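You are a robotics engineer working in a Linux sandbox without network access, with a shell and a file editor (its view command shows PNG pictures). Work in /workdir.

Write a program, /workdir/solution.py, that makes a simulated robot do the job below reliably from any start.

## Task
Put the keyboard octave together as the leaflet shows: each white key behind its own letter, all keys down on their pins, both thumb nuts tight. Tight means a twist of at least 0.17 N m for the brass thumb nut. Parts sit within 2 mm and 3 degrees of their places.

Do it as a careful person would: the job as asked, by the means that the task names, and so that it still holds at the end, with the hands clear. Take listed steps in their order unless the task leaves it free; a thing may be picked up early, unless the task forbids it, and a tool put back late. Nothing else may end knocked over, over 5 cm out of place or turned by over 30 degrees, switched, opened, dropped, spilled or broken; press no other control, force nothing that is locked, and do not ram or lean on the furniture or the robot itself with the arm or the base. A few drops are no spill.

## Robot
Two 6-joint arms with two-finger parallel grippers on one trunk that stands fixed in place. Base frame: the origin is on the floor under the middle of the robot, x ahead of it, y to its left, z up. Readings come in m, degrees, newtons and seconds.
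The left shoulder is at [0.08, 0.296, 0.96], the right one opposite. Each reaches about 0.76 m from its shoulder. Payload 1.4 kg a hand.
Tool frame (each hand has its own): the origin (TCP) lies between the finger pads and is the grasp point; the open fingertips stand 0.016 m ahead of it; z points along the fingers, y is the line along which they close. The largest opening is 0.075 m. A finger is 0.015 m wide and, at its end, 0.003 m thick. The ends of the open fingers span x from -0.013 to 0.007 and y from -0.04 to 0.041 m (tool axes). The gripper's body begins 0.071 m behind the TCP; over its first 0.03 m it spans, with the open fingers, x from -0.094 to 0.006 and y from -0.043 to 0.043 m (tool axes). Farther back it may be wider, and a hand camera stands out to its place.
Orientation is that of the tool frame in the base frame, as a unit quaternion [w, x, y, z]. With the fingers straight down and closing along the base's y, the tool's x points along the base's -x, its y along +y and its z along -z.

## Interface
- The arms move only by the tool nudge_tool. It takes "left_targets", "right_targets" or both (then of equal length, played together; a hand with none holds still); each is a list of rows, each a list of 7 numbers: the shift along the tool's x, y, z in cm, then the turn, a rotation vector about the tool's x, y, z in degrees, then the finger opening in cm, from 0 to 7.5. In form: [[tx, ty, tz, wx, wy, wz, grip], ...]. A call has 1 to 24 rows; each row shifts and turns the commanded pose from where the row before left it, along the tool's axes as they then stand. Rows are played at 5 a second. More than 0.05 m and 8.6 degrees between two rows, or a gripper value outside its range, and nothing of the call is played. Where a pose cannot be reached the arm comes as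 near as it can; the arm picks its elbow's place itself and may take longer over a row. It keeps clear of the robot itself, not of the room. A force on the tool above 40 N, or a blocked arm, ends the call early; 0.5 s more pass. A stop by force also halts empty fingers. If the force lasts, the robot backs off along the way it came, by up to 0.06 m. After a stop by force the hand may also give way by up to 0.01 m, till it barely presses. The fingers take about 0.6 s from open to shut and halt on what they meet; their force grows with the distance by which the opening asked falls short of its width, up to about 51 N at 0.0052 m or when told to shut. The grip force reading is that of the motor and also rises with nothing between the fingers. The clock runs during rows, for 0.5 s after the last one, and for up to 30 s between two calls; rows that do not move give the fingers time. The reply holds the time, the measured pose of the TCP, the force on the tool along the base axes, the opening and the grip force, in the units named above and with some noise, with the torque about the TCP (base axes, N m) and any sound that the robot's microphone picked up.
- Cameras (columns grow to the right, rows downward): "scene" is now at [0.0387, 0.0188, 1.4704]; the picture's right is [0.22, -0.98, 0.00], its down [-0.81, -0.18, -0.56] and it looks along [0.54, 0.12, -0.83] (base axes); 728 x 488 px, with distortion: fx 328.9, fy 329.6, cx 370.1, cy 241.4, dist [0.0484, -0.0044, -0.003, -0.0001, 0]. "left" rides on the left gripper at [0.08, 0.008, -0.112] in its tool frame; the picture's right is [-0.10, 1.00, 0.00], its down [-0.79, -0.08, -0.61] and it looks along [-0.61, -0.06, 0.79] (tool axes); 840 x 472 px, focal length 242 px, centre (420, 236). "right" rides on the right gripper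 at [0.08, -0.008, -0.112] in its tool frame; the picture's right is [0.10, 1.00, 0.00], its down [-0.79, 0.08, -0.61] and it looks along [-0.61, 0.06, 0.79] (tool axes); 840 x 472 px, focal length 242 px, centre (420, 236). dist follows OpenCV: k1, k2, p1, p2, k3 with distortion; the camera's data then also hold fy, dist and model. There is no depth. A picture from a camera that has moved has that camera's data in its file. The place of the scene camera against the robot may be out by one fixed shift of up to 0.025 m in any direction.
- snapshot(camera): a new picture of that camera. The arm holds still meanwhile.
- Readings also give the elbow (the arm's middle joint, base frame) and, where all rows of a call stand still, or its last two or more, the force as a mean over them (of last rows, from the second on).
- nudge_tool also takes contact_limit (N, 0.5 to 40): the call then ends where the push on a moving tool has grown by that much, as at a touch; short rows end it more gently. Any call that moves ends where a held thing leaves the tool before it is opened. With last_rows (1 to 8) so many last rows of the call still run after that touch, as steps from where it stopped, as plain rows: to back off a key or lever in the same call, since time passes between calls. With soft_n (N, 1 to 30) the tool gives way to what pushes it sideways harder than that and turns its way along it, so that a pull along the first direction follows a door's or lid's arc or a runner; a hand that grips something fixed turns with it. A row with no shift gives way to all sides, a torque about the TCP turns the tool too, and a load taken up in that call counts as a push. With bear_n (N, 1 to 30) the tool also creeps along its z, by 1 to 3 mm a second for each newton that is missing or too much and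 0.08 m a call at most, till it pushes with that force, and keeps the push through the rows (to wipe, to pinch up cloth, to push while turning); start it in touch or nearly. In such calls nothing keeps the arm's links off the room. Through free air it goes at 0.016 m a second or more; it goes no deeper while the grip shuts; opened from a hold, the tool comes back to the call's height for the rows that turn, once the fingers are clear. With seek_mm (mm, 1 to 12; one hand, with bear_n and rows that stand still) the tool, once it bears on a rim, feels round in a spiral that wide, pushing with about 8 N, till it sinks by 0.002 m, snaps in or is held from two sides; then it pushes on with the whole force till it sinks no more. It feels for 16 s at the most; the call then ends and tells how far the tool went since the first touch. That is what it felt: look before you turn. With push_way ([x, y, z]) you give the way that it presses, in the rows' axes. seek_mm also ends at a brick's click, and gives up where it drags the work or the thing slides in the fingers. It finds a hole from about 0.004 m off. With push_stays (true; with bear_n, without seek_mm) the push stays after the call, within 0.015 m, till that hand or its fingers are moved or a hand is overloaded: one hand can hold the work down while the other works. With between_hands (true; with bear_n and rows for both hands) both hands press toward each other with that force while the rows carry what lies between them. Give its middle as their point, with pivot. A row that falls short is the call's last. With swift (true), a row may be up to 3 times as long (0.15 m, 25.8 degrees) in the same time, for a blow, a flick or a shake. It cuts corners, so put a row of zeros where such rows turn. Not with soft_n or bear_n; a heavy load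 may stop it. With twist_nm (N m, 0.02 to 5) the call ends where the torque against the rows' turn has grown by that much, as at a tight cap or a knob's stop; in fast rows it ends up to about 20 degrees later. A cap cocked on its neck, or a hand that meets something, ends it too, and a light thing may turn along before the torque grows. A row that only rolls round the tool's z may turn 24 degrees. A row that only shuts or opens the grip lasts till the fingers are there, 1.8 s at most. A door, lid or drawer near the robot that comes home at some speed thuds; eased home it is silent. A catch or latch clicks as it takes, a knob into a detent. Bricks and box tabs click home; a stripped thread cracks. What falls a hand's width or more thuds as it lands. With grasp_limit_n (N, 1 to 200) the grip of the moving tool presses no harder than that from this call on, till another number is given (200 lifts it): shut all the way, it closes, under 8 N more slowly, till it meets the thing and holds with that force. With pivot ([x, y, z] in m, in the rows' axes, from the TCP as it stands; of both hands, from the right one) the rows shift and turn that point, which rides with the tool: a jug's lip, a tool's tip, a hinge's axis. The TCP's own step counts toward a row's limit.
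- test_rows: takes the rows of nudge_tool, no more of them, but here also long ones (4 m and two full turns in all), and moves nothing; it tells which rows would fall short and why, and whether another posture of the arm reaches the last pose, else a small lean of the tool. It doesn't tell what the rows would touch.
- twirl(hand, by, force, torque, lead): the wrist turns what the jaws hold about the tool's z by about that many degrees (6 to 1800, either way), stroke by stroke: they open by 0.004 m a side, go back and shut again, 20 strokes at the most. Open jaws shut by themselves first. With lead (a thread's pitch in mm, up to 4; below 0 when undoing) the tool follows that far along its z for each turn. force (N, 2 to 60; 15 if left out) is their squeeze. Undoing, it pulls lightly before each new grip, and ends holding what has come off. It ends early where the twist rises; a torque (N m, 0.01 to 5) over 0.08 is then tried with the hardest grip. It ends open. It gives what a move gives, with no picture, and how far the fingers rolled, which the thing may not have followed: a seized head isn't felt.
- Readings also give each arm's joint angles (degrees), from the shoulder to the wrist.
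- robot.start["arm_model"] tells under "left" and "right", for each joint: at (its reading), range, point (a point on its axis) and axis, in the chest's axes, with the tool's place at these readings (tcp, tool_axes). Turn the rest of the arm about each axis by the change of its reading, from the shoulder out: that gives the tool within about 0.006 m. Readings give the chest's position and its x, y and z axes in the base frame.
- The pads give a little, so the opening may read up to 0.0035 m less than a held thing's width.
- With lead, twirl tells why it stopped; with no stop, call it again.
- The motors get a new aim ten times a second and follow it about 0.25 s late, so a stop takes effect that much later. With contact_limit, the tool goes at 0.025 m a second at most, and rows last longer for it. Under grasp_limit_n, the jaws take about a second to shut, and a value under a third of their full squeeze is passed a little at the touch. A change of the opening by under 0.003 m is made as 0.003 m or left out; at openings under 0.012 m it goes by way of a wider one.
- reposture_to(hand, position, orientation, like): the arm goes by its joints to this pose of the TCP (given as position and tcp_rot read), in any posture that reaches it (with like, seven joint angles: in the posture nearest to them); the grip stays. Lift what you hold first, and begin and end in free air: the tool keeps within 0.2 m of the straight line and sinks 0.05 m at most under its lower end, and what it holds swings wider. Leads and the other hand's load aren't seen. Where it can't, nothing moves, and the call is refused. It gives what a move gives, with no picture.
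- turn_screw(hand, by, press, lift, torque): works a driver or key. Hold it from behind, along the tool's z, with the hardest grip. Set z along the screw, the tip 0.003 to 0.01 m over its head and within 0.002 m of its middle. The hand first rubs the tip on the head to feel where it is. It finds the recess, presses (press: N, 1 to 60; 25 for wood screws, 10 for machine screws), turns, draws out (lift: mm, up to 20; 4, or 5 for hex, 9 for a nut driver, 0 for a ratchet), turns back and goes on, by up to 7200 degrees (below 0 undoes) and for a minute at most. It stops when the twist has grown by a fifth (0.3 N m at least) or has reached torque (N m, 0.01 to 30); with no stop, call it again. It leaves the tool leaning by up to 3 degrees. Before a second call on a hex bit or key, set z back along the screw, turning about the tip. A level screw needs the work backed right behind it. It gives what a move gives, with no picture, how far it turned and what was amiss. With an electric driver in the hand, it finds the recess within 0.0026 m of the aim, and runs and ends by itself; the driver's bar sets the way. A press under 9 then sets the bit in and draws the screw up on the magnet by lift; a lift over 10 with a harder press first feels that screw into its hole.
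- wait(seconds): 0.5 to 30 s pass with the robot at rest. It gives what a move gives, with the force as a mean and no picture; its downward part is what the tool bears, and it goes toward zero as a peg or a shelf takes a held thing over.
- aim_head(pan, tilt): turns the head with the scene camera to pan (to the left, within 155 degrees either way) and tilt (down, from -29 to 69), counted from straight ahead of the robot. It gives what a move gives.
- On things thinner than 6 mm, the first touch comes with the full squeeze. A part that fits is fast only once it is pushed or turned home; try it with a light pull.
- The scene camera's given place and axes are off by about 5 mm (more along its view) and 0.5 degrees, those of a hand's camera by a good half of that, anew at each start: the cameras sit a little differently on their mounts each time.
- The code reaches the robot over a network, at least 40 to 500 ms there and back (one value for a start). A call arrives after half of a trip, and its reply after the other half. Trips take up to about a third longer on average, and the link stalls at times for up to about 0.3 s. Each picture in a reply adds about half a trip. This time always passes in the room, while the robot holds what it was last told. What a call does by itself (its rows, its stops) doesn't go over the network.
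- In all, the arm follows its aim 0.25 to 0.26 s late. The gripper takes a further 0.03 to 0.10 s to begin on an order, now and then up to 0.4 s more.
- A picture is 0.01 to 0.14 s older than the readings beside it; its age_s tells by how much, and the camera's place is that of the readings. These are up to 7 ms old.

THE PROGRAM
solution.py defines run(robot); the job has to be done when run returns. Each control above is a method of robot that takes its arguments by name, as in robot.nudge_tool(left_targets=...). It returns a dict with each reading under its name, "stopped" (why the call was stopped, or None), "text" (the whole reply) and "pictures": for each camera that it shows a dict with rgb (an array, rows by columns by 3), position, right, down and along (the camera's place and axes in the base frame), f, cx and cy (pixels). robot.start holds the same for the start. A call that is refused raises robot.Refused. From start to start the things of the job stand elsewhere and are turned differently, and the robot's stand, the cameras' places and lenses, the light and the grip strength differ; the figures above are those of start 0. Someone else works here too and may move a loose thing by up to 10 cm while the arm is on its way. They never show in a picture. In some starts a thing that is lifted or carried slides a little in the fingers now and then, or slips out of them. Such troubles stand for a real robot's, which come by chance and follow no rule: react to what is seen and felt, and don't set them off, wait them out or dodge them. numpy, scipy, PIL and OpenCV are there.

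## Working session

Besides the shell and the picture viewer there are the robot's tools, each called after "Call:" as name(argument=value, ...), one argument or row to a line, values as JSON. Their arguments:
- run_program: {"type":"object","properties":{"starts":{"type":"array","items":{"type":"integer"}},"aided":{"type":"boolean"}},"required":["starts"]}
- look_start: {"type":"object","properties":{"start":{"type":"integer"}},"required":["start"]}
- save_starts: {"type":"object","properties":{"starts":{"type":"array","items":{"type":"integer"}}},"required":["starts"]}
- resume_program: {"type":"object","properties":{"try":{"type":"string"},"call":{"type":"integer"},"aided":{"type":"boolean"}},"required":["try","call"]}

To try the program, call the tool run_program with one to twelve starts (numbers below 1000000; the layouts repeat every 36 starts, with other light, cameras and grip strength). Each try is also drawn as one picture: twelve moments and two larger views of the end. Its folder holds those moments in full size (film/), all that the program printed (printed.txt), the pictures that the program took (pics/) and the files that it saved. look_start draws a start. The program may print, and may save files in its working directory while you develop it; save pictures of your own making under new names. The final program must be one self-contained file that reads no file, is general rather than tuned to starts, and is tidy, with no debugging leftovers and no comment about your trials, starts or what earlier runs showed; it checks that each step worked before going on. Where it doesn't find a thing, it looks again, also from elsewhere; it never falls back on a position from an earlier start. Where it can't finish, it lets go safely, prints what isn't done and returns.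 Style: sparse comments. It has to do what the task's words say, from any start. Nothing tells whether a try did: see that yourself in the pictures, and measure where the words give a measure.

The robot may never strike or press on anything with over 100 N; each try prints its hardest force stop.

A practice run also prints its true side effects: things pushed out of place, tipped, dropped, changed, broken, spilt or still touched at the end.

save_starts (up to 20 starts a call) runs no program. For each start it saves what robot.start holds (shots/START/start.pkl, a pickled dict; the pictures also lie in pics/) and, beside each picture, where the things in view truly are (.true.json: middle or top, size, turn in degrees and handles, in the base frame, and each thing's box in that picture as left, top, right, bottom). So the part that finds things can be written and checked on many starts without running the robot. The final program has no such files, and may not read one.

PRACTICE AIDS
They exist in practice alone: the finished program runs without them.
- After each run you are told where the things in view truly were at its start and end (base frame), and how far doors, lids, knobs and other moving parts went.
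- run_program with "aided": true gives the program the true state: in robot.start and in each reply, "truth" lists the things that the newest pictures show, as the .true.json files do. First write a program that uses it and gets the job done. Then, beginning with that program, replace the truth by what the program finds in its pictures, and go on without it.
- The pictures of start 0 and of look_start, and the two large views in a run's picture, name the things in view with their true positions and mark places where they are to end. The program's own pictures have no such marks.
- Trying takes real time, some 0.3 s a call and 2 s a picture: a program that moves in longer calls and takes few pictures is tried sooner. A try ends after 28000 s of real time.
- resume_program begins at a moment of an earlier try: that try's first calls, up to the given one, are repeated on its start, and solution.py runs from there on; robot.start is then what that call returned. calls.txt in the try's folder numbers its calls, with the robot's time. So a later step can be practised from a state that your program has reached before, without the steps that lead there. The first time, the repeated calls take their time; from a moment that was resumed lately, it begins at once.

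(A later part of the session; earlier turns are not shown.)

```bash
cd /workdir; cat src/j_job.py | head -520
```

```text
# ---------------------------------------------------------------- the job

TIP = np.array([6.0, 0.0, 17.0])
PARKED = np.array([-78.0, 6.0, 92.0, 70.0, 90.0, 0.0])
OUTLOOKS = [(-30, 0, 150, 0, 15, 75), (-50, 40, 130, -25, 25, 30), (-60, -40, 130, 25, 5, 75), (-20, 20, 125, -10, 35, 14),
            (-70, 0, 170, 40, 10, 50), (-50, 0, 130, -40, 10, 75)]
IN_HAND = np.r_[2.0, 0.5, 2.0, np.radians([0.5, 2.0, 0.5])]
DETOURS = [(0, 0), (0, 0), (-0.9, 0), (0.9, 0), (0, 0.8), (0, -0.8), (-1.8, 0), (1.8, 0), (-1, 1), (1, -1), (-1, -1), (1, 1)]
ON_STUDS = ("cheek", "rail", "nut")
SWEEPS = [(90, 6), (0, 6), (60, 8), (120, 8), (90, 8)]
STROKE_PACE = np.array([2.0, 2.5, 4.0, 7.0, 9.0, 16.0])
NUT_GAP, THREAD, TWIST = 40.0, 1.0, 0.32
NEAREST = 450.0  # x to which the frame is drawn
OUTWARD = 0.7  # mm by which a stud lies farther out than it seems when only the keys beside it show


class Mislaid(Trouble):
    """A thing is not where it was thought to be."""


class Absent(Mislaid):
    """A part that was fitted doesn't show on its seat."""


def fitting(kind):
    """The part's first hole, a point at its other end, the heights at which these meet something,
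    and the height at which the fingers let go."""
    if kind == "cheek":
        return (0, 0, 0), (DOWEL_X - STUD_X, 0, 0), STUD_TOP - BOARD, 18.5, 8.0
    if kind == "rail":
        return (-STUD_Y, 0, 0), (STUD_Y, 0, 0), STUD_TOP - CHEEK_TOP, STUD_TOP - CHEEK_TOP, 3.0
    if kind == "nut":
        return (0, 0, 0), (0, 0, 0), STUD_TOP - RAIL_TOP, 0.0, 0.0
    return (0, 0, 0), (-75 if kind == "black" else -120, 0, 0), PIN_TOP - FELT, 16.0, 6.8 if kind == "F" else 0.5


class Hand(Arm):
    """An arm at work on the bench."""

    def __init__(self, robot, name, bench):
        super().__init__(robot, name)
        self.bench, self.parked, self.frame_fix = bench, False, EYE
        self.target = self.held = self.grasp = self.origin = None

    def points(self):
        out = hand_points(self, max(self.opening, self.grip))
        return out if self.held is None else np.vstack([out, apply(self.held.local, hull_points(self.held.kind))])

    def travel(self, goal):
        """Goes to a pose or to joint readings, raised by the shoulder as far as it takes to clear everything."""
        end = goal if goal.ndim == 1 else self.joints(goal, 1.0)
        if end is None:
            raise Trouble(f"the {self.name} arm can't reach its goal")
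        relief, points, lift = self.bench.relief(), self.points(), np.zeros(6)
        way = np.linspace(self.q, end, 30)
        while lift[1] > -24 and relief.room(np.array([self.model(q + lift) for q in way]), points, 2).min() < 10:
            lift[1] -= 1.5
        self.parked, self.load = False, np.zeros(6)
        self.swing(*([way[0] + lift, end + lift, end] if lift.any() else [end]))
        self.check_hold()

    def park(self):
        if not self.parked:
            self.swing(self.q - [0, np.clip((980 - self.pose[2, 3]) / 8, 0, 22), 0, 0, 0, 0], PARKED)
            self.parked = True

    def widest(self, goal, openings):
        """The first of these openings at which the hand has room at a pose."""
        relief = self.bench.relief(self.target)
        return next((o for o in openings if relief.room(goal[None], hand_points(self, o + 3))[0] > 0), openings[-1])

    def calibrate(self):
        """Learns the errors of the arm and its camera from pictures of the fingers and the bare frame."""
        frame, shots, sights, agreeing = self.bench.frame, [], [], 0
        centre = frame.world[:3, 3]
        bearing = np.degrees(np.arctan2(*(centre - self.chain.points[0])[1::-1]))
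        for x, y, z, yaw, tilt, opening in OUTLOOKS:
            goals = (shift(*centre) @ turn(z=0.6 * bearing) @ shift(x - back, y, z) @ grip_axes(yaw, tilt) for back in range(0, 300, 20))
            end = next((q for q in map(self.joints, goals) if q is not None), None)
            if end is not None:
                self.grip, self.parked = opening, False
                self.swing(end)
                shots.append((*self.look((20, 4)), self.q, self.opening))
        if len(shots) < 4:
            raise Trouble("the frame is out of reach")
        fit_mount(self, [(shot[0], shot[4]) for shot in shots])
        for view, tool, hand, q, _ in shots:
            tool.local = tool.prior = self.model(q)
            find_hand(view, tool, frame, [hand], (17, 3.2) if len(sights) < 2 else (5, 1.2))
            fit([(view, [frame], [hand])], (2, 1.5, 1.5))
            if frame.score > 0.7:
                sights.append((q, tool))
                agreeing = fit_arm(self, sights)
        self.park()
        if agreeing < 4:
            raise Mislaid(f"the {self.name} camera doesn't make out the frame")

    def locate(self, part, reach):
        """Looks at a part on the table and ties the arm's model to it."""
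        view, tool, hand = self.look()
        tool.sigma, expected, others, found = None, part.middle, self.bench.things(part), []
        screens = [hand] + [other for other in others if other is self.bench.frame]
        for size in (reach, 1.9 * reach):
            spans = [(size, 1.25 * size / reach)] * 2 + [(0, 0)] * 3 + [(0.6 * size * (part.kind != "nut"), 1.2 * size / reach)]
            for flip in [EYE] + [reversal(part.kind)] * (part.kind == "black" and reach > 5):
                seen = Part(part.kind, part.local @ flip)
                seen.sigma = np.r_[8, 8, 0.3 * reach + 1, np.radians([0.4, 0.4, 8])]
                find(view, seen, [], screens, spans)
                found.append((seen.score - 0.05 * (size > reach), flip is EYE, seen))
            _, straight, seen = max(found, key=lambda item: item[0])
            if seen.score > 0.8:
                break
        if seen.score < 0.6 or seen.seen < 12:
            self.bench.doubts.append(expected)
            raise Mislaid(f"the {describe(part.kind)} is not where it was")
        error = expected - seen.middle
        self.fix, part.local = shift(*error) @ self.fix, shift(*error) @ seen.local
        if part.kind in LETTERS and view.shows(apply(seen.world, [(DOT_X, 0, 17)]), [hand])[0]:
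            misses = hue_misses(view, seen, LETTERS)
            if misses[LETTERS.index(part.kind)] > misses.min() + 10:
                raise Mislaid(f"the {describe(part.kind)} has another key's dot")
        return straight

    def pick(self, part, grasp):
        """Takes a part from the table. It is False if the part turns out to lie the other way round."""
        goal, self.fix, self.target = part.world @ grasp.pose, EYE, part
        self.grip = self.widest(shift(z=35) @ goal, [60, 45, grasp.width + 12])
        self.travel(shift(z=40) @ goal)
        if not self.locate(part, 15):
            return False
        self.grip = self.widest(part.world @ grasp.pose, grasp.width + np.array([20, 15, 10]))
        self.move(shift(z=max(16, 32 - grasp.tip)) @ part.world @ grasp.pose, pace=15)
        self.locate(part, 4)
        goal = part.world @ grasp.pose
        self.move(shift(z=12) @ goal, goal, pace=8)
        self.settle(goal, TIP, (2, 1.5, 0.9, 1.5, 1.5, 1.5), tries=6)
        self.squeeze(0)
        x, _, z = (inv(self.pose @ inv(grasp.pose)) @ part.world)[:3, 3]
        self.bench.loose.remove(part)
        self.held, self.grasp = Part(part.kind, inv(grasp.pose) @ shift(x, 0, z)), grasp
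        self.origin = part.world, self.fix
        self.check_hold()
        self.rise(30)
        self.held.merit = 1.0
        self.find_held(*self.look())
        if abs((grasp.pose @ self.held.local)[2, 3]) > 5.5:
            raise Mislaid(f"the {describe(part.kind)} sits badly in the fingers")
        return True

    def grips(self):
        return abs(self.opening + 1 - self.grasp.width) < 3

    def check_hold(self):
        if self.held is not None and not self.grips():
            kind, self.held = self.held.kind, None
            raise Mislaid(f"the {describe(kind)} is not between the fingers")

    def find_held(self, view, tool, hand, least=0.45):
        """Finds how the part lies in the fingers, and searches if it has slid.

        A black key merges with the dark slot under it, so its first sighting stands till its front has plainly moved."""
        self.check_hold()
        held, sigma, found, screens = self.held, tool.sigma, [], [hand, self.bench.frame]
        dark, firm = held.kind == "black", 0.01 if held.parent else np.array([0.35, 1, 0.35, 1, 0.4, 1])
        held.parent, tool.sigma, front = tool, None, [(-76.5, 0, 0), (-71.5, 0, 27.8)]
        x, _, z, _, pitch, _ = twist(self.grasp.pose @ held.local)
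        start, before = inv(self.grasp.pose) @ untwist(np.array([x, 0, z, 0, pitch, 0])), view.pixels(apply(held.world, front))
        for reach, handicap in ((0, 0), (6, 0.035), (22, 0.08)):
            held.local, held.sigma = (held.local, IN_HAND * firm) if dark and not reach else (start, IN_HAND)
            held.prior = held.local
            if reach:
                find(view, held, [], screens, [(reach, 1.25), (0, 0), (0.6 * reach, 1.5), (0, 0), (reach, 2), (0, 0)])
                moved = np.abs(view.pixels(apply(held.world, front)) - before)[:, 1].min() > 2.5
                handicap += dark * (0.06 if moved else 0.4)
            else:
                fit([(view, [held], screens)], (3, 2, 1.5))
            found.append((held.score - handicap, held.local))
            if reach and max(score for score, _ in found) > 0.85 * held.merit:
                break
        held.score, held.local = max(found, key=lambda item: item[0])
        held.merit, tool.sigma = max(held.score, 0.9 * held.merit), sigma
        if held.score < least - 0.1 * dark:
            raise Trouble(f"the {describe(held.kind)} can't be made out in the fingers")

    def let_go(self):
        self.held = None
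        self.relax()
        self.squeeze(self.grasp.width + 5)
        self.rise(36, 10)

    def set_down(self, place, anyhow=False):
        kind = self.held.kind
        self.travel(shift(z=35) @ place @ inv(self.held.local))
        self.find_held(*self.look(), least=0.0)
        local = self.held.local
        self.move(shift(z=12) @ place @ inv(local), pace=10)
        self.settle(shift(z=12) @ place @ inv(local), apply(local, middle_of(kind)), (2, 2, 3, 1, 1, 1), tries=5)
        self.move(shift(z=-4) @ place @ inv(local), pace=5, learn=False)
        lying = self.pose @ local
        if apply(lying, middle_of(kind))[2] > TABLE + 7.5 and not anyhow:
            self.bench.ground = self.bench.ground & ~footprint(Part(kind, place))
            raise Mislaid(f"something lies where the {describe(kind)} was to go")
        self.bench.loose.append(Part(kind, shift(*lying[:2, 3], TABLE) @ turn(z=heading(lying))))
        self.let_go()

    def withdraw(self):
        """Lays what is held where it came from, and takes the open fingers clear."""
        if self.held is not None and self.grips():
            self.rise(np.clip(TABLE + 85 - (self.pose @ self.held.local)[2, 3], 1, 70), 8)
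            place, self.fix = self.origin
            self.set_down(place, True)
        elif not self.parked:
            self.held = None
            self.squeeze(max(self.grip, self.opening + 6))
            self.rise(40)

    def drag(self, part, first, last):
        """Draws a part nearer with the shut fingers on its top."""
        self.grip, self.fix, self.target = 50, EYE, part
        spot = apply(inv(part.world) @ first, TIP)
        self.travel(shift(z=30) @ first)
        self.locate(part, 15)
        first = shift(*apply(part.world, spot) - apply(first, TIP)) @ first
        self.squeeze(0)
        self.move(shift(z=6) @ first, pace=10)
        self.settle(shift(z=6) @ first, TIP, (2, 2, 2, 3, 3, 3), tries=5)
        self.move(shift(z=-8) @ first, pace=6, learn=False)
        self.follow([self.joints(shift(z=-8) @ between(first, last, s), 0.0) for s in paces(first, last, 10, True)], learn=False)
        self.rise(35)

    def sight(self, wide=False, screens=()):
        """Looks at the frame and what is held, and ties the arm's model to the frame."""
        view, tool, hand = self.look((4.0, 0.8) if wide else (2.0, 0.4))
        frame, guess, found = self.bench.frame, tool.local, []
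        screens = [hand, *screens] + ([] if self.held is None else [Node(self.held.local, self.held.shape, tool, margin=1.0)])
        for reach in (0, 7.5, 15)[wide:]:
            seen = Node(frame.world, frame.shape, sigma=np.r_[3, 3, 3, np.radians([0.5, 0.5, 1])])
            tool.local, tool.sigma, sigma = guess, None, tool.sigma
            if reach:
                find(view, seen, [], screens, [(reach, 1.25), (reach, 1.25), (4, 2), (0, 0), (0, 0), (reach / 6, 1.2)])
            tool.local = tool.prior = frame.world @ inv(seen.world) @ guess
            tool.sigma, bodies = sigma, self.bench.bodies()
            fit([(view, bodies, screens)], (4, 2.5, 1.5, 1.5))
            found.append((np.average([b.score for b in bodies], weights=[b.seen + 0.01 for b in bodies]), tool.local))
            if found[-1][0] > (0.78 if reach else 0.87):
                break
        frame.score, tool.local = max(found, key=lambda item: item[0])
        if frame.score < 0.6:
            raise Mislaid("the frame is not where it was")
        self.frame_fix = self.fix = tool.local @ inv(self.pose) @ self.fix
        if self.held is not None:
            self.find_held(view, tool, hand)
        return view, hand

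    def align(self, place, point, scale, glide=False, rounds=5):
        """Brings a point of the held part to where it is when the part has this pose."""
        for _ in range(rounds):
            goal, at = place @ inv(self.held.local), apply(self.held.local, point)
            if np.abs(self.miss(goal, at, scale, glide)[0]).max() < 1.3:
                return
            if np.abs(self.miss(goal, at, (3, 3, 4, 2.5, 2.5, 2.5))[0]).max() > 1:
                self.move(goal, pace=6, learn=False)
            self.settle(goal, at, scale, glide, 2 * rounds)
            self.sight()

    def spot(self, point, seat):
        """How far a point of the held part is from its place."""
        return apply(inv(seat) @ self.pose @ self.held.local, point) - point

    def work_down(self, place, hole, end=None):
        """Lowers the held part to a pose, and sweeps it about under a light push while one of its holes catches."""
        swings = []
        for angle, size in SWEEPS:
            goal = place @ inv(self.held.local)
            self.move(goal, *[swing @ goal for swing in swings], pace=2.5, learn=False)
            self.sight()
            if self.spot(hole, place)[2] > 2.8:
                swing = shift(*turn(z=angle)[:3, 0] * size)
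            elif end is not None and self.spot(end, place)[2] > 2.8:
                swing = shift(*place[:3, 0] * (angle % 90 - 15) / 15) @ about(apply(place, hole), turn(z=size / 3))
            else:
                return True
            swings = [swing, inv(swing), EYE]
        return False

    def thread(self, seat):
        """Gets the held part's first hole over its pin."""
        kind = self.held.kind
        hole, _, meets, _, _ = fitting(kind)
        lean, depth = about(hole, turn(y=-3.0 * (kind == "rail"))), 8.5 if kind == "nut" else 5.0
        self.fix = self.frame_fix
        self.travel(seat @ shift(z=meets + 14) @ lean @ inv(self.held.local))
        self.sight(wide=True)
        for x, y in DETOURS:
            arc, touch = self.arc(apply(self.held.local, hole)), seat @ shift(x, y, meets) @ lean
            self.align(shift(*arc * 3 / arc[2]) @ touch, hole, (0.5, 0.42, 1.2, 1.2, 1.2, 0.7), True)
            self.dip(apply(self.held.local, hole), seat[2, 3] + meets - 3)
            if kind in ON_STUDS:
                self.work_down(shift(z=-depth) @ touch, hole)
            else:
                if self.spot(hole, seat)[2] < meets - 0.8:
                    self.lower(shift(z=-depth) @ touch @ inv(self.held.local), apply(self.held.local, hole), 1.5, 6)
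                self.sight()
            spot = self.spot(hole, seat)
            if spot[2] < meets - depth + (2.8 if kind == "nut" else 2.5) and np.abs(spot[:2]).max() < 4:
                return
            self.move(shift(z=4.5) @ touch @ inv(self.held.local), pace=5, learn=False)
            self.sight()
        raise Trouble(f"the {describe(kind)} doesn't go onto its pin")

    def pass_ledge(self, seat, hole, end=None):
        """Works the held part past the shoulders of its studs. If it stays caught, it is lifted and centred anew."""
        ledge = SHANK_TOP - (inv(self.bench.frame.world) @ seat)[2, 3]
        if max(self.spot(point, seat)[2] for point in (hole, end or hole)) < ledge - 3.2:
            return True
        if self.work_down(seat @ shift(z=ledge - 6), hole, end):
            return True
        self.move(seat @ shift(z=ledge + 3) @ inv(self.held.local), pace=5, learn=False)
        self.sight()
        self.align(seat @ shift(z=ledge + 3), hole, (0.5, 0.5, 1.5, 1.0, 1.0, 0.5), rounds=2)
        return False

    def seat(self, seat):
        """Turns the threaded part about its pin till it is in line, and lowers it."""
        kind = self.held.kind
        hole, end, _, meets, rest = fitting(kind)
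        length = end[0] - hole[0]
        lean = shift(z=-8) @ about(hole, turn(y=-2.4)) if kind == "rail" else EYE
        for side in (0, 0, 0.7, -0.7, 1.4, -1.4):
            if kind == "cheek" and not self.pass_ledge(seat, hole):
                continue
            x, y, _ = np.clip(self.spot(hole, seat), -1.2, 1.2) * (kind != "rail")
            lined = seat @ shift(x, y) @ about(hole, turn(z=np.degrees((side - y) / length)))
            if self.spot(end, seat)[2] > meets - 2.5 or kind not in ON_STUDS:
                self.align(lined @ shift(z=meets + 2.5) @ lean, hole, (1.6, 1.0, 1.5, 1.3, 1.0, np.degrees(0.5 / abs(length))), rounds=3)
            if kind in ON_STUDS and self.spot(end, seat)[2] > meets - 4 and not self.work_down(lined @ shift(z=meets - 6), hole, end):
                continue
            if kind == "rail" and not self.pass_ledge(lined, hole, end):
                continue
            self.lower(lined @ shift(z=rest) @ inv(self.held.local), apply(self.held.local, hole))
            self.sight()
            if max(self.spot(hole, seat)[2], self.spot(end, seat)[2]) < {"cheek": 14.0, "F": 9.8}.get(kind, 7.5):
                return
        raise Trouble(f"the {describe(kind)} doesn't go down")

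    def insert(self, seat):
        kind = self.held.kind
        aimed = seat @ shift(y=OUTWARD * (kind == "cheek") * np.sign((inv(self.bench.frame.world) @ seat)[1, 3]))
        self.thread(aimed)
        if kind != "nut":
            self.seat(aimed)

    def inspect(self, kind, seat, wide=False):
        """The pose of the part fitted last against its seat."""
        part, seated, others = Part(kind, seat), Part(kind, seat), self.bench.bodies()[:-1]
        part.sigma, seated.sigma = np.r_[1, 1, 4, np.radians([1, 3, 1])], 2 * PLAY
        view, hand = self.sight(wide, [Node(seat, part.shape, margin=3.0)])
        fit([(view, [seated], others + [hand])], (2, 1.5))
        find(view, part, others, [hand], [(0, 0), (0, 0), (10, 1), (0, 0), (5, 1), (0, 0)])
        if seated.score > part.score - {"nut": 0.0, "black": 0.16}.get(kind, 0.1):
            part = seated
        lying = inv(seat) @ part.world
        if part.score < 0.5 or lying[2, 3] < -4:
            raise Absent(f"the {describe(kind)} is not on its seat")
        return lying

    def press(self, point):
        """Pushes down on a point with the shut fingers."""
        yaw = heading(self.bench.frame.world)
        ways = [(aside, tilt) for aside in (0, -20, 20, -40, 40) for tilt in range(12, 50, 6)]
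        goals = np.array([finger_pose(*point, yaw + aside, tilt) for aside, tilt in ways])
        goal = goals[np.argmin(strain(self, goals, 0) + [abs(aside) / 60 + tilt / 40 for aside, tilt in ways])]
        self.travel(shift(z=30) @ goal)
        self.sight(wide=True)
        self.squeeze(0)
        self.move(shift(z=16) @ goal, pace=12)
        self.settle(shift(z=16) @ goal, TIP, (2, 1, 2, 3, 3, 3), tries=6)
        self.move(shift(z=-16) @ goal, pace=5, learn=False)
        self.move(shift(z=36) @ goal, pace=12)

    def confirm(self, kind, seat):
        """Makes sure that the part fitted last is down, and presses it if it isn't."""
        hole, end = fitting(kind)[:2]
        self.grip, self.fix, wide = 60, self.frame_fix, self.parked
        if wide:
            self.travel(shift(z=np.random.default_rng().uniform(25, 40)) @ seat @ self.grasp.pose)
        for attempt in range(4):
            self.squeeze(60)
            heights = apply(self.inspect(kind, seat, wide), [hole, end])[:, 2]
            if heights.max() < (2.0 if kind in ON_STUDS else 1.5) + 0.5 * attempt:
                return
            spot = np.add(hole, np.subtract(end, hole) * (0.3 if heights[0] > heights[1] else 0.6))
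            self.press(apply(seat, (*spot[:2], np.vstack(SHAPES[kind].corners)[:, 2].max())))
        raise Trouble(f"the {describe(kind)} stays up")

    def span(self, seat, grasp, relief):
        """The widest range of turns about a stud that the hand can make with this grasp, from its counterclockwise end."""
        turns = np.arange(110, -111, -5)
        tools = np.array([seat @ turn(z=a) @ grasp.pose for a in turns])
        free = np.minimum(self.slack(tools), self.slack(shift(z=30) @ tools)) > 6
        free &= relief.room(shift(z=8) @ tools, hand_points(self, NUT_GAP)) > 0
        runs = np.split(turns, np.nonzero(np.diff(free))[0] + 1)[int(not free[0])::2]
        return max(runs, key=len, default=turns[:1])

    def stroke(self, place, first, last, haste, **options):
        """Turns the hand about the upright axis of a place, as fast as the joints keep to it."""
        turns = np.linspace(first, last, int(abs(last - first) / 4) + 2)
        path = np.array(self.reachable([place @ turn(z=a) @ self.grasp.pose for a in turns]))
        rows = np.r_[0, np.cumsum(np.abs(np.diff(path, axis=0) / STROKE_PACE).max(1)) / haste]
        count = int(rows[-1]) + 2
        marks = np.r_[0.4, np.arange(1.0, count), count - np.array([0.45, 0.12, 0])] / count * rows[-1]
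        self.follow(np.array([np.interp(marks, rows, q) for q in path.T]).T, False, swift=True, **options)

    def twist_at(self, place):
        """The clockwise twist about the upright axis of a place, with the friction of the joints."""
        return self.moment[2] + np.cross((self.pose - place)[:3, 3] / 1000, self.force)[2]

    def wrench(self, place, last, idle):
        """Turns the held nut on in small steps, and tells how much twist it has taken beyond the idle one."""
        now, felt = heading(inv(place) @ self.pose @ inv(self.grasp.pose)), [0.0, 0.0]
        for angle in np.arange(now - 2.5, max(last, now - 45), -2.5):
            q, onward = self.reachable([place @ turn(z=a) @ self.grasp.pose for a in (angle, angle - 1)])
            self.play([self.lead(q, np.sign(onward - q))] * 4)
            felt = sorted(felt + [(self.twist_at(place) - idle) * self.grips()])
            if felt[-2] > TWIST:
                break
        self.relax()
        return felt[-2]

    def tighten(self, seat, grasp, first, last):
        """Turns a nut down stroke by stroke, till it lies on the rail and takes the twist."""
        self.grasp, self.grip, self.fix, idle = grasp, NUT_GAP, self.frame_fix, [0.1]
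        self.travel(seat @ shift(z=28) @ turn(z=first) @ grasp.pose)
        height = self.inspect("nut", seat, True)[2, 3]
        self.move(seat @ shift(z=height + 2) @ turn(z=first) @ grasp.pose, pace=10)
        astray = False
        for count in range(int(9 * 360 / (first - last))):
            if count % 4 == 0 or astray:
                height = self.inspect("nut", seat)[2, 3]
            place = seat @ shift(z=max(height - 0.5, 0))
            self.settle(place @ turn(z=first) @ grasp.pose, TIP, (1.8, 1.8, 1.5, 2, 2, 6), tries=3)
            self.squeeze(0)
            if not self.grips():
                raise Mislaid("the thumb nut is not between the fingers")
            try:
                self.stroke(place, first, last, 1.0 if height > 1.2 else 0.75, twist_nm=0.25)
                idle.append(self.twist_at(place))
            except Stopped:
                if self.wrench(place, last, np.median(idle)) > 0.75 * TWIST:
                    break
            reached = inv(place) @ self.pose @ inv(grasp.pose)
            astray = np.linalg.norm(reached[:2, 3]) > 2.5
            height = max(height - (first - last) / 360 * THREAD, 0)
            self.squeeze(NUT_GAP)
            self.stroke(seat @ shift(z=height + 1), heading(reached), first, 1.4)
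        else:
            raise Trouble("the thumb nut doesn't get tight")
        self.squeeze(NUT_GAP)
        height = self.inspect("nut", seat)[2, 3]
        self.rise(36)
        if height > 2:
            raise Trouble("the thumb nut jams before it is down")

    def pull_frame(self, goal):
        """Slides the bare frame to a pose, holding it by two of its front pins."""
        frame, self.fix = self.bench.frame, self.frame_fix
        grasp = self.grasp = pinch(self, [frame.world, goal])[1]
        self.grip = 62
        self.travel(shift(z=45) @ frame.world @ grasp.pose)
        self.sight(wide=True)
        self.move(shift(z=14) @ frame.world @ grasp.pose, pace=10)
        self.sight()
        self.move(frame.world @ grasp.pose, pace=6)
        self.settle(frame.world @ grasp.pose, TIP, (1.5, 1.5, 0.8, 2, 2, 1.5))
        self.squeeze(0)
        if self.grips():
            self.haul(goal @ inv(frame.world) @ self.pose)
        self.squeeze(62)
        self.rise(45)


def pinch(arm, places):
    """The cost and the grasp with which an arm holds the frame best at all these places."""
    grasps = [Grasp(-48.5, FELT + 1.8, tilt, 50.6) for tilt in range(8, 50, 4)]
    return min(((strain(arm, np.array(places) @ g.pose, g.width).max() + g.cost, g) for g in grasps), key=lambda item: item[0])


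def describe(kind):
    return {"black": "black key", "cheek": "cheek block", "rail": "stop rail", "nut": "thumb nut"}.get(kind, f"key {kind}")


class Job:
    def __init__(self, robot):
        self.robot, self.bench, self.done, self.absences = robot, Bench(), 0, 0
        self.last, self.failed = None, []
        self.hands = [Hand(robot, name, self.bench) for name in ("left", "right")]

    def only(self, hand):
        for other in self.hands:
            if other is not hand:
                other.park()
        return hand

    def scene(self):
        picture = self.robot.snapshot(camera="scene")["pictures"]["scene"]
        return View(picture, Node(self.bench.head_fix @ camera_pose(picture)))

    def survey(self):
        """Finds the frame and the parts anew."""
        bench, (pan, tilt) = self.bench, self.robot.start["head pan, tilt"]
        self.only(None)
        bench.memory, bench.loose, before = bench.loose, [], bench.frame and bench.frame.world
        for aside in (0, 15, -15):
            if aside:
                self.robot.aim_head(pan=pan + aside, tilt=tilt)
            chart = Chart(self.scene())
            if not bench.find_frame(chart):
                continue
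```

```bash
cd /workdir; sed -n 520,720p src/j_job.py; cat src/h_map.py
```

```text
                continue
            first = bench.table is None
            if first:
                bench.level(chart.view, [bench.frame])
                bench.find_table(chart)
            bench.find_parts(chart)
            if first:
                bench.level(chart.view, bench.things(bench.leaflet))
                bench.find_table(chart)
                bench.find_ground(chart)
            if not bench.missing():
                break
        if aside:
            self.robot.aim_head(pan=pan, tilt=tilt)
        if bench.table is None:
            raise Trouble("the frame is not to be seen")
        if before is not None and np.linalg.norm((bench.frame.world - before)[:3, 3]) > 4:
            for hand in self.hands:
                hand.frame_fix = EYE

    def scan(self, kinds):
        """Looks the table over with the hand cameras till parts of these kinds show."""
        for hand, bearing in [(hand, side * angle) for angle in (-25, 0, 20) for hand, side in zip(self.hands, (1, -1))]:
            self.only(hand).fix, hand.grip = EYE, 75
            hand.travel(shift(*hand.chain.points[0][:2], TABLE) @ turn(z=bearing) @ shift(430, 0, 200) @ grip_axes(0, 25))
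            view, _, screen = hand.look()
            self.bench.find_parts(Chart(view, [screen]))
            if all(kinds.count(kind) <= sum(part.kind == kind for part in self.bench.loose) for kind in kinds):
                return True
        return False

    def calibrate(self, hand):
        before = self.bench.frame.world
        self.only(hand).calibrate()
        if not self.bench.find_frame(Chart(self.scene())) or np.linalg.norm((self.bench.frame.world - before)[:3, 3]) > 4:
            raise Mislaid("the frame has been moved")
        return True

    def planner(self, kind, relief, ground, parking=False):
        for hand in self.hands:
            hand.fix = EYE
        holds = [(hand, grasp) for hand in self.hands for grasp in grasps_of(kind)]
        for hand, grasp in holds:
            stages = [stage for other, tried, stage in self.failed if hand is other and np.allclose(grasp.pose, tried)]
            grasp.cost, grasp.seating = grasp.cost + 1.5 * stages.count("pick"), 2.0 * stages.count("seat")
        return Planner(holds, kind, relief, ground, parking)

    def carry(self, part, leg, seat):
        """Does one leg of a part's way, to a resting place or to its seat."""
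        _, hand, grasp, part.local, place = leg
        self.failed.append([hand, grasp.pose, "pick"])
        if self.only(hand).pick(part, grasp):
            if place is None:
                self.failed[-1][2] = "seat"
                self.fit(hand, seat)
            else:
                hand.set_down(place)
        self.failed.pop()

    def fit(self, hand, seat):
        options = seat @ alike(hand.held.kind)
        tools = options @ hand.grasp.pose
        seat = options[np.argmin(strain(hand, tools, hand.grasp.width) + hand.stretch(tools))]
        hand.insert(seat)
        self.bench.count(self.done + 1)
        self.last = hand, inv(self.bench.frame.world) @ seat
        hand.let_go()

    def fit_next(self):
        bench = self.bench
        _, kind, seat = bench.todo[0]
        seat, legs = bench.frame.world @ seat, []
        parts = sorted((part for part in bench.loose if part.kind == kind), key=lambda part: part.middle[0])
        if not parts:
            if self.scan([kind]):
                return
            raise Mislaid(f"no {describe(kind)} is to be seen")
        planners = [self.planner(kind, bench.relief(part), bench.ground) for part in parts]
        for part, planner in zip(parts, planners):
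            leg = planner.carry(part.world, seat)
            legs += [(part, leg)] if leg else []
            if leg and leg[0] < 4:
                break
        if legs:
            return self.carry(*min(legs, key=lambda item: item[1][0]), seat)
        for part, planner in zip(parts, planners):
            way = planner.drag(part.world)
            if way:
                self.only(way[0]).drag(part, *way[1:])
                return self.survey()
        raise Trouble(f"the {describe(kind)} is out of reach")

    def finish(self):
        """Sees the part fitted last home."""
        (kind, seat), (hand, turned), frame = self.bench.fitted[-1], self.last, self.bench.frame.world
        if kind != "nut":
            return self.only(hand).confirm(kind, frame @ turned)
        relief = self.bench.relief()
        options = [(arm.span(frame @ seat, grasp, relief), arm, grasp) for arm in self.hands for grasp in grasps_of(kind) if grasp.final]
        turns, hand, grasp = max(options, key=lambda option: len(option[0]) - 8 * option[2].cost)
        if len(turns) < 8:
            raise Trouble("the thumb nut is out of reach")
        self.only(hand).tighten(frame @ seat, grasp, turns[0], turns[-1])
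        self.survey()

    def advance(self):
        """Takes the next step with the part whose turn it is. It is True once that part is home."""
        if len(self.bench.fitted) == self.done:
            return self.fit_next()
        try:
            self.finish()
        except Absent:
            self.absences += 1
            if self.absences % 2 == 0:
                self.bench.count(self.done)
            raise
        self.done, self.absences, self.failed = self.done + 1, 0, []
        return True

    def fetch_frame(self):
        """Clears a lane and draws the frame within easy reach of both arms."""
        bench, options = self.bench, []
        here = bench.frame.world
        if here[0, 3] > NEAREST + 15 and bench.missing():
            self.scan([kind for _, kind, _ in bench.todo])
        for x in np.r_[np.arange(NEAREST, here[0, 3] - 15, 6.0), here[0, 3]]:
            goal = Part("frame", shift(x - here[0, 3]) @ here)
            lane = widen(Relief.patch(np.vstack([apply(t, goal.shape.corners[0]) for t in (here, goal.world)])), 6)
            blockers = [p for p in bench.loose if x < here[0, 3] and Relief.sample(lane, p.world[None], hull_points(p.kind))[0].any()]
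            if x == here[0, 3] or bench.table[footprint(goal)].all():
                options.append((((x + 10 - NEAREST) / 25) ** 2 + 2 * len(blockers), goal, lane, blockers))
        for _, goal, lane, blockers in sorted(options, key=lambda option: option[0]):
            for part in sorted(blockers, key=lambda item: item.kind != "rail")[:1]:
                seat = next(seat for _, kind, seat in bench.todo if kind == part.kind)
                planner = self.planner(part.kind, bench.relief(part, [goal]), bench.ground & ~widen(lane, 6), True)
                leg = planner.carry(part.world, goal.world @ seat, bench.relief(part))
                if leg:
                    return self.carry(part, leg, None)
            if not blockers:
                if goal.world[0, 3] == here[0, 3]:
                    return True
                self.only(min(self.hands, key=lambda hand: pinch(hand, [here, goal.world])[0])).pull_frame(goal.world)
                self.survey()
                return bench.frame.world[0, 3] < goal.world[0, 3] + 12

    def persist(self, step, *arguments):
        """Repeats a step till it is done, and looks round again after each trouble."""
        troubles, upset = 0, False
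        for _ in range(30):
            try:
                if upset:
                    for hand in self.hands:
                        hand.withdraw()
                    self.survey()
                upset = False
                if step(*arguments):
                    return
            except Trouble as trouble:
                troubles, upset = troubles + 1, True
                if troubles > 8:
                    raise
                print(f"Looking again: {trouble}.")
        raise Trouble("a step doesn't come to an end")

    def prepare(self):
        for hand in self.hands:
            hand.resume()
        self.survey()
        for hand in self.hands:
            self.persist(self.calibrate, hand)
        self.persist(self.fetch_frame)

    def assemble(self):
        while self.done < len(seats()):
            self.persist(self.advance)
        self.only(None)

    def give_up(self):
        for hand in self.hands:
            for action in (hand.withdraw, hand.withdraw, hand.park):
                with suppress(Trouble):
                    action()


def run(robot):
    job = Job(robot)
    try:
        job.prepare()
        job.assemble()
        print("The keyboard octave is together, and both thumb nuts are tight.")
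    except Trouble as trouble:
        job.give_up()
        print(f"Stopped because {trouble}. Not done: {', '.join(name for name, _, _ in seats()[job.done:])}.")


# ---------------------------------------------------------------- searching the whole table

WHITE = (0.92, -0.35, -0.23)
TINTS = {"black": (-0.29, -0.28, -0.26), "cheek": (0.01, 0.10, 0.03), "rail": (0.32, -0.08, 0.09),
         "nut": (0.05, -0.09, 0.47), "frame": (-0.18, 0.42, -0.34)}
TINT_NOISE = np.array([0.16, 0.04, 0.05])
HUES = dict(zip(LETTERS, (-7, 25, 72, 150, 204, 254, 286)))
PLAY = np.r_[0.3, 0.25, 0.15, np.radians([0.3, 0.1, 0.2])]
ON_TABLE = np.r_[6, 6, 0.01, 1e-4, 1e-4, np.radians(6)]


def stencil(kind):
    """A filter that adds up a thing's own colour and takes off the same colour round it, with its height."""
    solids, height = SHAPES[kind].corners, np.vstack(SHAPES[kind].corners)[:, 2].max() * 0.7
    if kind == "frame":
        solids, height = solids[1:4], FELT
    elif kind == "leaflet":
        solids, height = [plane(0, 24, -212, 212, 0, 4)], 0
    elif kind in LETTERS:
        solids = [np.minimum(corners, (-8, 99, 99)) for corners in solids]
    middle = middle_of(kind) * (kind != "leaflet")
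    half = int(np.linalg.norm((np.vstack(solids) - middle)[:, :2], axis=1).max() / Relief.CELL) + 8
    inside = np.zeros((2 * half + 1,) * 2, np.uint8)
    for corners in solids:
        cells = (corners - middle)[:, 1::-1] / Relief.CELL + half
        cv2.fillConvexPoly(inside, cv2.convexHull(np.round(cells * 16).astype(np.int32)), 1, shift=4)
    gap = cv2.distanceTransform(1 - inside, cv2.DIST_L2, 3)
    outside = (gap > 1.5) & (gap < 5.5)
    if kind == "leaflet":
        outside[half + 12:] = False
    return (inside / inside.sum() - outside / outside.sum()).astype(np.float32), middle, height


class Chart:
    """A picture laid flat on the table."""
    GRID = np.dstack([np.moveaxis(np.indices(Relief.SIZE), 0, -1) * Relief.CELL + Relief.CORNER, np.full(Relief.SIZE, TABLE)])

    def __init__(self, view, screens=()):
        self.view, self.screens = view, list(screens)
        self.tints = view.tints(plane(300, 700, -400, 400, TABLE, 10), screens).astype(np.float32)
        coarse = self.GRID[::3, ::3]
        shown = view.shows(coarse.reshape(-1, 3), screens).reshape(coarse.shape[:2])
        self.shown = np.repeat(np.repeat(shown, 3, 0), 3, 1)

    def flat(self, height=0.0):
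        uv = self.view.pixels(self.GRID + height * UP).astype(np.float32)
        return cv2.remap(self.tints, uv, None, cv2.INTER_LINEAR) * self.shown[..., None]

    def outlines(self, kind, yaws):
        """For each turn, how well the four edges of a bar's top show round each cell."""
        corners = np.vstack(SHAPES[kind].corners)
        half = np.ptp(corners, axis=0)[:2] / 2 / Relief.CELL
        tints = cv2.GaussianBlur(self.flat(corners[:, 2].max()) / np.float32([0.06, 0.03, 0.04]), (0, 0), 0.8)
        gx, gy = cv2.Sobel(tints, -1, 0, 1) / 8, cv2.Sobel(tints, -1, 1, 0) / 8
        xx, xy, yy, size = (gx * gx).sum(2), (gx * gy).sum(2), (gy * gy).sum(2), int(np.linalg.norm(half)) + 3
        for yaw in yaws:
            sides = []
            for k in (0, 1):
                c, s = turn(z=yaw + 90 * k)[:2, 0].tolist()
                power = c * c * xx + 2 * c * s * xy + s * s * yy
                edge = power / (power + 0.25) * (power / (xx + yy + 1e-6)) ** 2
                for sign in (1, -1):
                    ends = size + sign * half[k] * np.array([s, c]) + np.outer([-0.9, 0.9], [c, -s]) * half[1 - k]
                    line = cv2.polylines(np.zeros((2 * size + 1,) * 2, np.uint8), [np.int32(ends * 16)], False, 255, 1, cv2.LINE_AA, 4)
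                    sides.append(cv2.filter2D(edge, -1, line / np.float32(line.sum())))
            yield np.sqrt(np.maximum(np.minimum(*sides[2:]) * (sides[0] + sides[1]) / 2, 0))

    def hidden(self, thing, height):
        """The cells at which a thing hides what lies at this height."""
        eye = self.view.camera.world[:3, 3]
        rays = [apply(thing.world, corners) - eye for corners in thing.shape.corners]
        return np.any([Relief.patch(eye + ray * (TABLE + height - eye[2]) / ray[:, 2:]) for ray in rays], axis=0)

    def candidates(self, kind, count, odds):
        """The places that suit a thing of this kind best, as (value, pose). Bare wood needs its outline too."""
        kernel, middle, height = stencil(kind)
        tints, own = self.flat(height) / TINT_NOISE, TINTS.get(kind, WHITE) / TINT_NOISE
        share = tints @ own / (own @ own)
        aside = np.linalg.norm(tints - share[..., None] * own, axis=2) / (2 + 0.3 * np.linalg.norm(own))
        likeness = (np.clip(share, 0, 1) * np.exp(-0.5 * aside ** 2)).astype(np.float32)
        yaws = {"nut": [0], "frame": range(-48, 49, 3), "leaflet": range(-24, 25, 2)}.get(
            kind, range(0, 360 // len(alike(kind)), 5))
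        best, turns, half = np.zeros(Relief.SIZE, np.float32), np.zeros(Relief.SIZE), len(kernel) // 2
        outlines = self.outlines(kind, yaws) if kind in ("cheek", "rail") else None
        for yaw in yaws:
            value = cv2.filter2D(likeness, -1, cv2.warpAffine(kernel, cv2.getRotationMatrix2D((half, half), yaw, 1), kernel.shape))
            value = (value if outlines is None else 0.5 * value + 0.8 * next(outlines) ** 2) * odds
            turns[value > best], best = yaw, np.maximum(best, value)
        out = []
        while len(out) < count and best.max() > 0.12:
            cell = np.unravel_index(best.argmax(), best.shape)
            out.append((best[cell], pose(self.GRID[cell]) @ turn(z=turns[cell]) @ shift(*-middle)))
            near = np.vstack(SHAPES[kind].corners) * [1, 0.3, 1]
            best[widen(Relief.patch(apply(out[-1][1], near)), 12)] = 0
        return out

    def detect(self, kinds, count, odds, known, memory=()):
        """Up to count things that have one of these shapes and stand clear of the known ones, the surest first."""
        found, out = [], []
        options = [(value, kind, place) for kind in kinds for value, place in self.candidates(kind, count + 3, odds)]
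        options += [(0.36, part.kind, part.world) for part in memory]
        for value, kind, place in sorted(options, key=lambda option: -option[0]):
            if len(kinds) == 1 or not any(overlap(Part(kind, place), other) for other in found):
                for part in [Part(kind, place)] + [Part(kind, place @ reversal(kind))] * (kind == "black"):
                    part.sigma = ON_TABLE
                    find(self.view, part, known, self.screens, [(6, 1), (3, 1), (0, 0), (0, 0), (0, 0), (3, 1.5)], 1)
                    part.merit, part.sigma = value * part.score ** 2 * min(1.0, part.seen / (2 if kind == "nut" else 8)), None
                    found.append(part)
        for part in sorted(found, key=lambda item: -item.merit):
            if len(out) < count and part.merit > 0.08 and not any(overlap(part, other) for other in out + known):
                out.append(part)
        return out

    def front_edge(self, frame):
        """Where the table ends before the frame, along the frame's x."""
        xs = np.arange(-110.0, -420.0, -1.0)
        points = apply(frame.world, [[(x, y, 0) for y in range(-330, 331, 6)] for x in xs])
        colours = np.log(np.maximum(self.view.colours(self.view.pixels(points)), 0) + 6)
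        steps = np.percentile(np.linalg.norm(colours[6:] - colours[:-6], axis=2), 35, axis=1)
        first = np.argmax(steps > 0.16)
        return xs[3 + first + steps[first:first + 5].argmax()]

    def clutter(self, explained):
        """Where something else than the bare table shows."""
        tints = cv2.GaussianBlur(self.flat(), (0, 0), 1.5)
        odd = (np.linalg.norm(tints[..., 1:], axis=2) > 0.25) | (tints[..., 0] > 0.45)
        return widen(cv2.morphologyEx((odd & ~explained).astype(np.uint8), cv2.MORPH_OPEN, np.ones((4, 4))), 12)


def footprint(thing, margin=0):
    return widen(Relief.patch(apply(thing.world, np.vstack(thing.shape.corners))), margin)


def overlap(a, b):
    """Whether much of a lies on b's ground."""
    if b.kind == "leaflet" or np.linalg.norm(a.middle - b.middle) > 260:
        return False
    return Relief.sample(footprint(b), a.world[None], body_points(a.kind) * [1, 0.5, 1])[0].mean() > 0.4


def reversal(kind):
    return shift(*2 * middle_of(kind)) @ turn(z=180)


def hue_misses(view, key, letters):
    """By how many degrees the hue of a white key's dot differs from the hue of each letter."""
    y = head_y(LETTERS.index(key.kind))
    spots = (plane(-4.5, 4.5, -4.5, 4.5, 16, 1.5) + (DOT_X, y, 0), plane(-92, -84, -5, 5, 16, 2) + (0, y, 0))
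    dot, white = (view.colours(view.pixels(apply(key.world, s))).mean(0) + 1 for s in spots)
    red, green, blue = dot / white
    return np.abs(wrap(np.degrees(np.arctan2(green - blue, red - green)) - np.array([HUES[k] for k in letters])))


def name_keys(view, keys, letters):
    """Gives the white keys those of these letters that suit their dots best."""
    misses = np.array([hue_misses(view, key, letters) for key in keys]).reshape(-1, len(letters))
    pairs = zip(*linear_sum_assignment(np.minimum(misses, 70) ** 2))
    return [Part(letters[j], keys[i].local) for i, j in pairs if misses[i, j] < 60]


class Bench:
    """What is known of the things on the table."""

    def __init__(self):
        self.frame = self.leaflet = self.table = self.ground = self.clutter = None
        self.todo, self.loose, self.doubts, self.head_fix = seats(), [], [], EYE
        self.fitted, self.memory = [], []

    def things(self, without=None):
        return [thing for thing in self.loose + [self.frame, self.leaflet] if thing not in (without, None)]

    def relief(self, without=None, extra=()):
        return Relief(self.things(without) + list(extra), self.clutter)

    def missing(self):
        kinds = [kind for _, kind, _ in self.todo]
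        for part in self.loose:
            kinds.remove(part.kind)
        return kinds

    def count(self, number):
        """Counts so many parts of the leaflet as fitted."""
        self.todo, self.fitted = seats()[number:], [(kind, seat) for _, kind, seat in seats()[:number]]
        self.frame.shape = frame_shape()
        for kind, seat in self.fitted:
            self.frame.shape.join(SHAPES[kind], seat)

    def bodies(self):
        """The bare frame and the fitted parts, each free within its play."""
        return [Node(self.frame.world, SHAPES["frame"])] + [
            Node(self.frame.world @ seat, SHAPES[kind], sigma=PLAY) for kind, seat in self.fitted]

    def find_frame(self, chart):
        if not self.fitted:
            found = chart.detect(["frame"], 1, 1.0, [])
            if found:
                self.frame, self.frame.shape = found[0], frame_shape()
            return bool(found)
        last, self.frame.sigma = self.frame.local, ON_TABLE
        for reach, step, angle in ((4, 2, 0), (108, 4, 30)):
            self.frame.local = last
            find(chart.view, self.frame, [], chart.screens, [(reach, step)] * 2 + [(0, 0)] * 3 + [(angle, 3)])
            if self.frame.score > 0.6:
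                break
        else:
            self.frame.local = last
        self.frame.sigma = None
        return self.frame.score > 0.6

    def level(self, view, things):
        """Finds the height and the lean of the scene camera from things of known size."""
        given = inv(self.head_fix) @ view.camera.world
        head = Node(pose(given[:3, 3]), sigma=np.r_[0.01, 0.01, 20, np.radians([0.5, 0.5, 0.001])])
        head.local = self.head_fix @ head.prior
        view.camera = Node(inv(head.prior) @ given, parent=head)
        for thing in things:
            thing.prior, thing.sigma = thing.local, ON_TABLE * [5, 5, 1, 1, 1, 1]
        fit([(view, things, [])], (3, 2, 2, 1.5))
        for thing in things:
            thing.sigma = None
        self.head_fix, view.camera = head.local @ inv(head.prior), Node(view.camera.world)

    def find_table(self, chart):
        """The table as far as its front edge and the leaflet show it."""
        local = apply(inv(self.frame.world), Chart.GRID)
        self.table = local[..., 0] > chart.front_edge(self.frame)
        for value, place in chart.candidates("leaflet", 1, (local[..., 0] > 90) & (np.abs(local[..., 1]) < 400)):
            if value > 0.3:
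                self.leaflet = Part("leaflet", place)
                self.table &= chart.view.clear(Chart.GRID.reshape(-1, 3), [self.leaflet]).reshape(Relief.SIZE)

    def find_parts(self, chart):
        """Adds what the chart shows of the missing parts."""
        away = np.linalg.norm(Chart.GRID - self.frame.world[:3, 3], axis=2)
        odds = np.exp(-(away / 700) ** 4) * self.table * ~footprint(self.frame) * ~widen(chart.hidden(self.frame, 10), 4)
        for place in self.doubts:
            odds *= np.where(np.linalg.norm(Chart.GRID - place, axis=2) < 20, 0.5, 1)
        if self.clutter is not None:
            odds *= np.where(self.clutter > 0, 0.6, 1)
        missing = self.missing()
        memory = [part for part in self.memory if all(np.linalg.norm(part.middle - place) > 20 for place in self.doubts)]
        letters = [kind for kind in missing if kind in LETTERS]
        if letters:
            keys = chart.detect("CDE", len(letters), odds, self.things(), [part for part in memory if part.kind in letters])
            self.loose += name_keys(chart.view, keys, letters)
        for kind in ("black", "rail", "cheek", "nut"):
            if kind in missing:
                self.loose += chart.detect([kind], missing.count(kind), odds, self.things(), [p for p in memory if p.kind == kind])

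    def find_ground(self, chart):
        """Where other things stand, and where a part may be set down."""
        corners = np.vstack([apply(t.world, np.vstack(t.shape.corners)) for t in self.things(self.leaflet)])
        explained = widen(Relief.patch(corners), 24)
        ground = Relief.patch(np.vstack([corners, corners - 150 * self.frame.world[:3, 0]]))
        self.ground = ground & ~widen(~self.table, 4)
        self.clutter = (chart.clutter(explained | widen(~self.table, 10)) & ~self.ground) * 60.0
```

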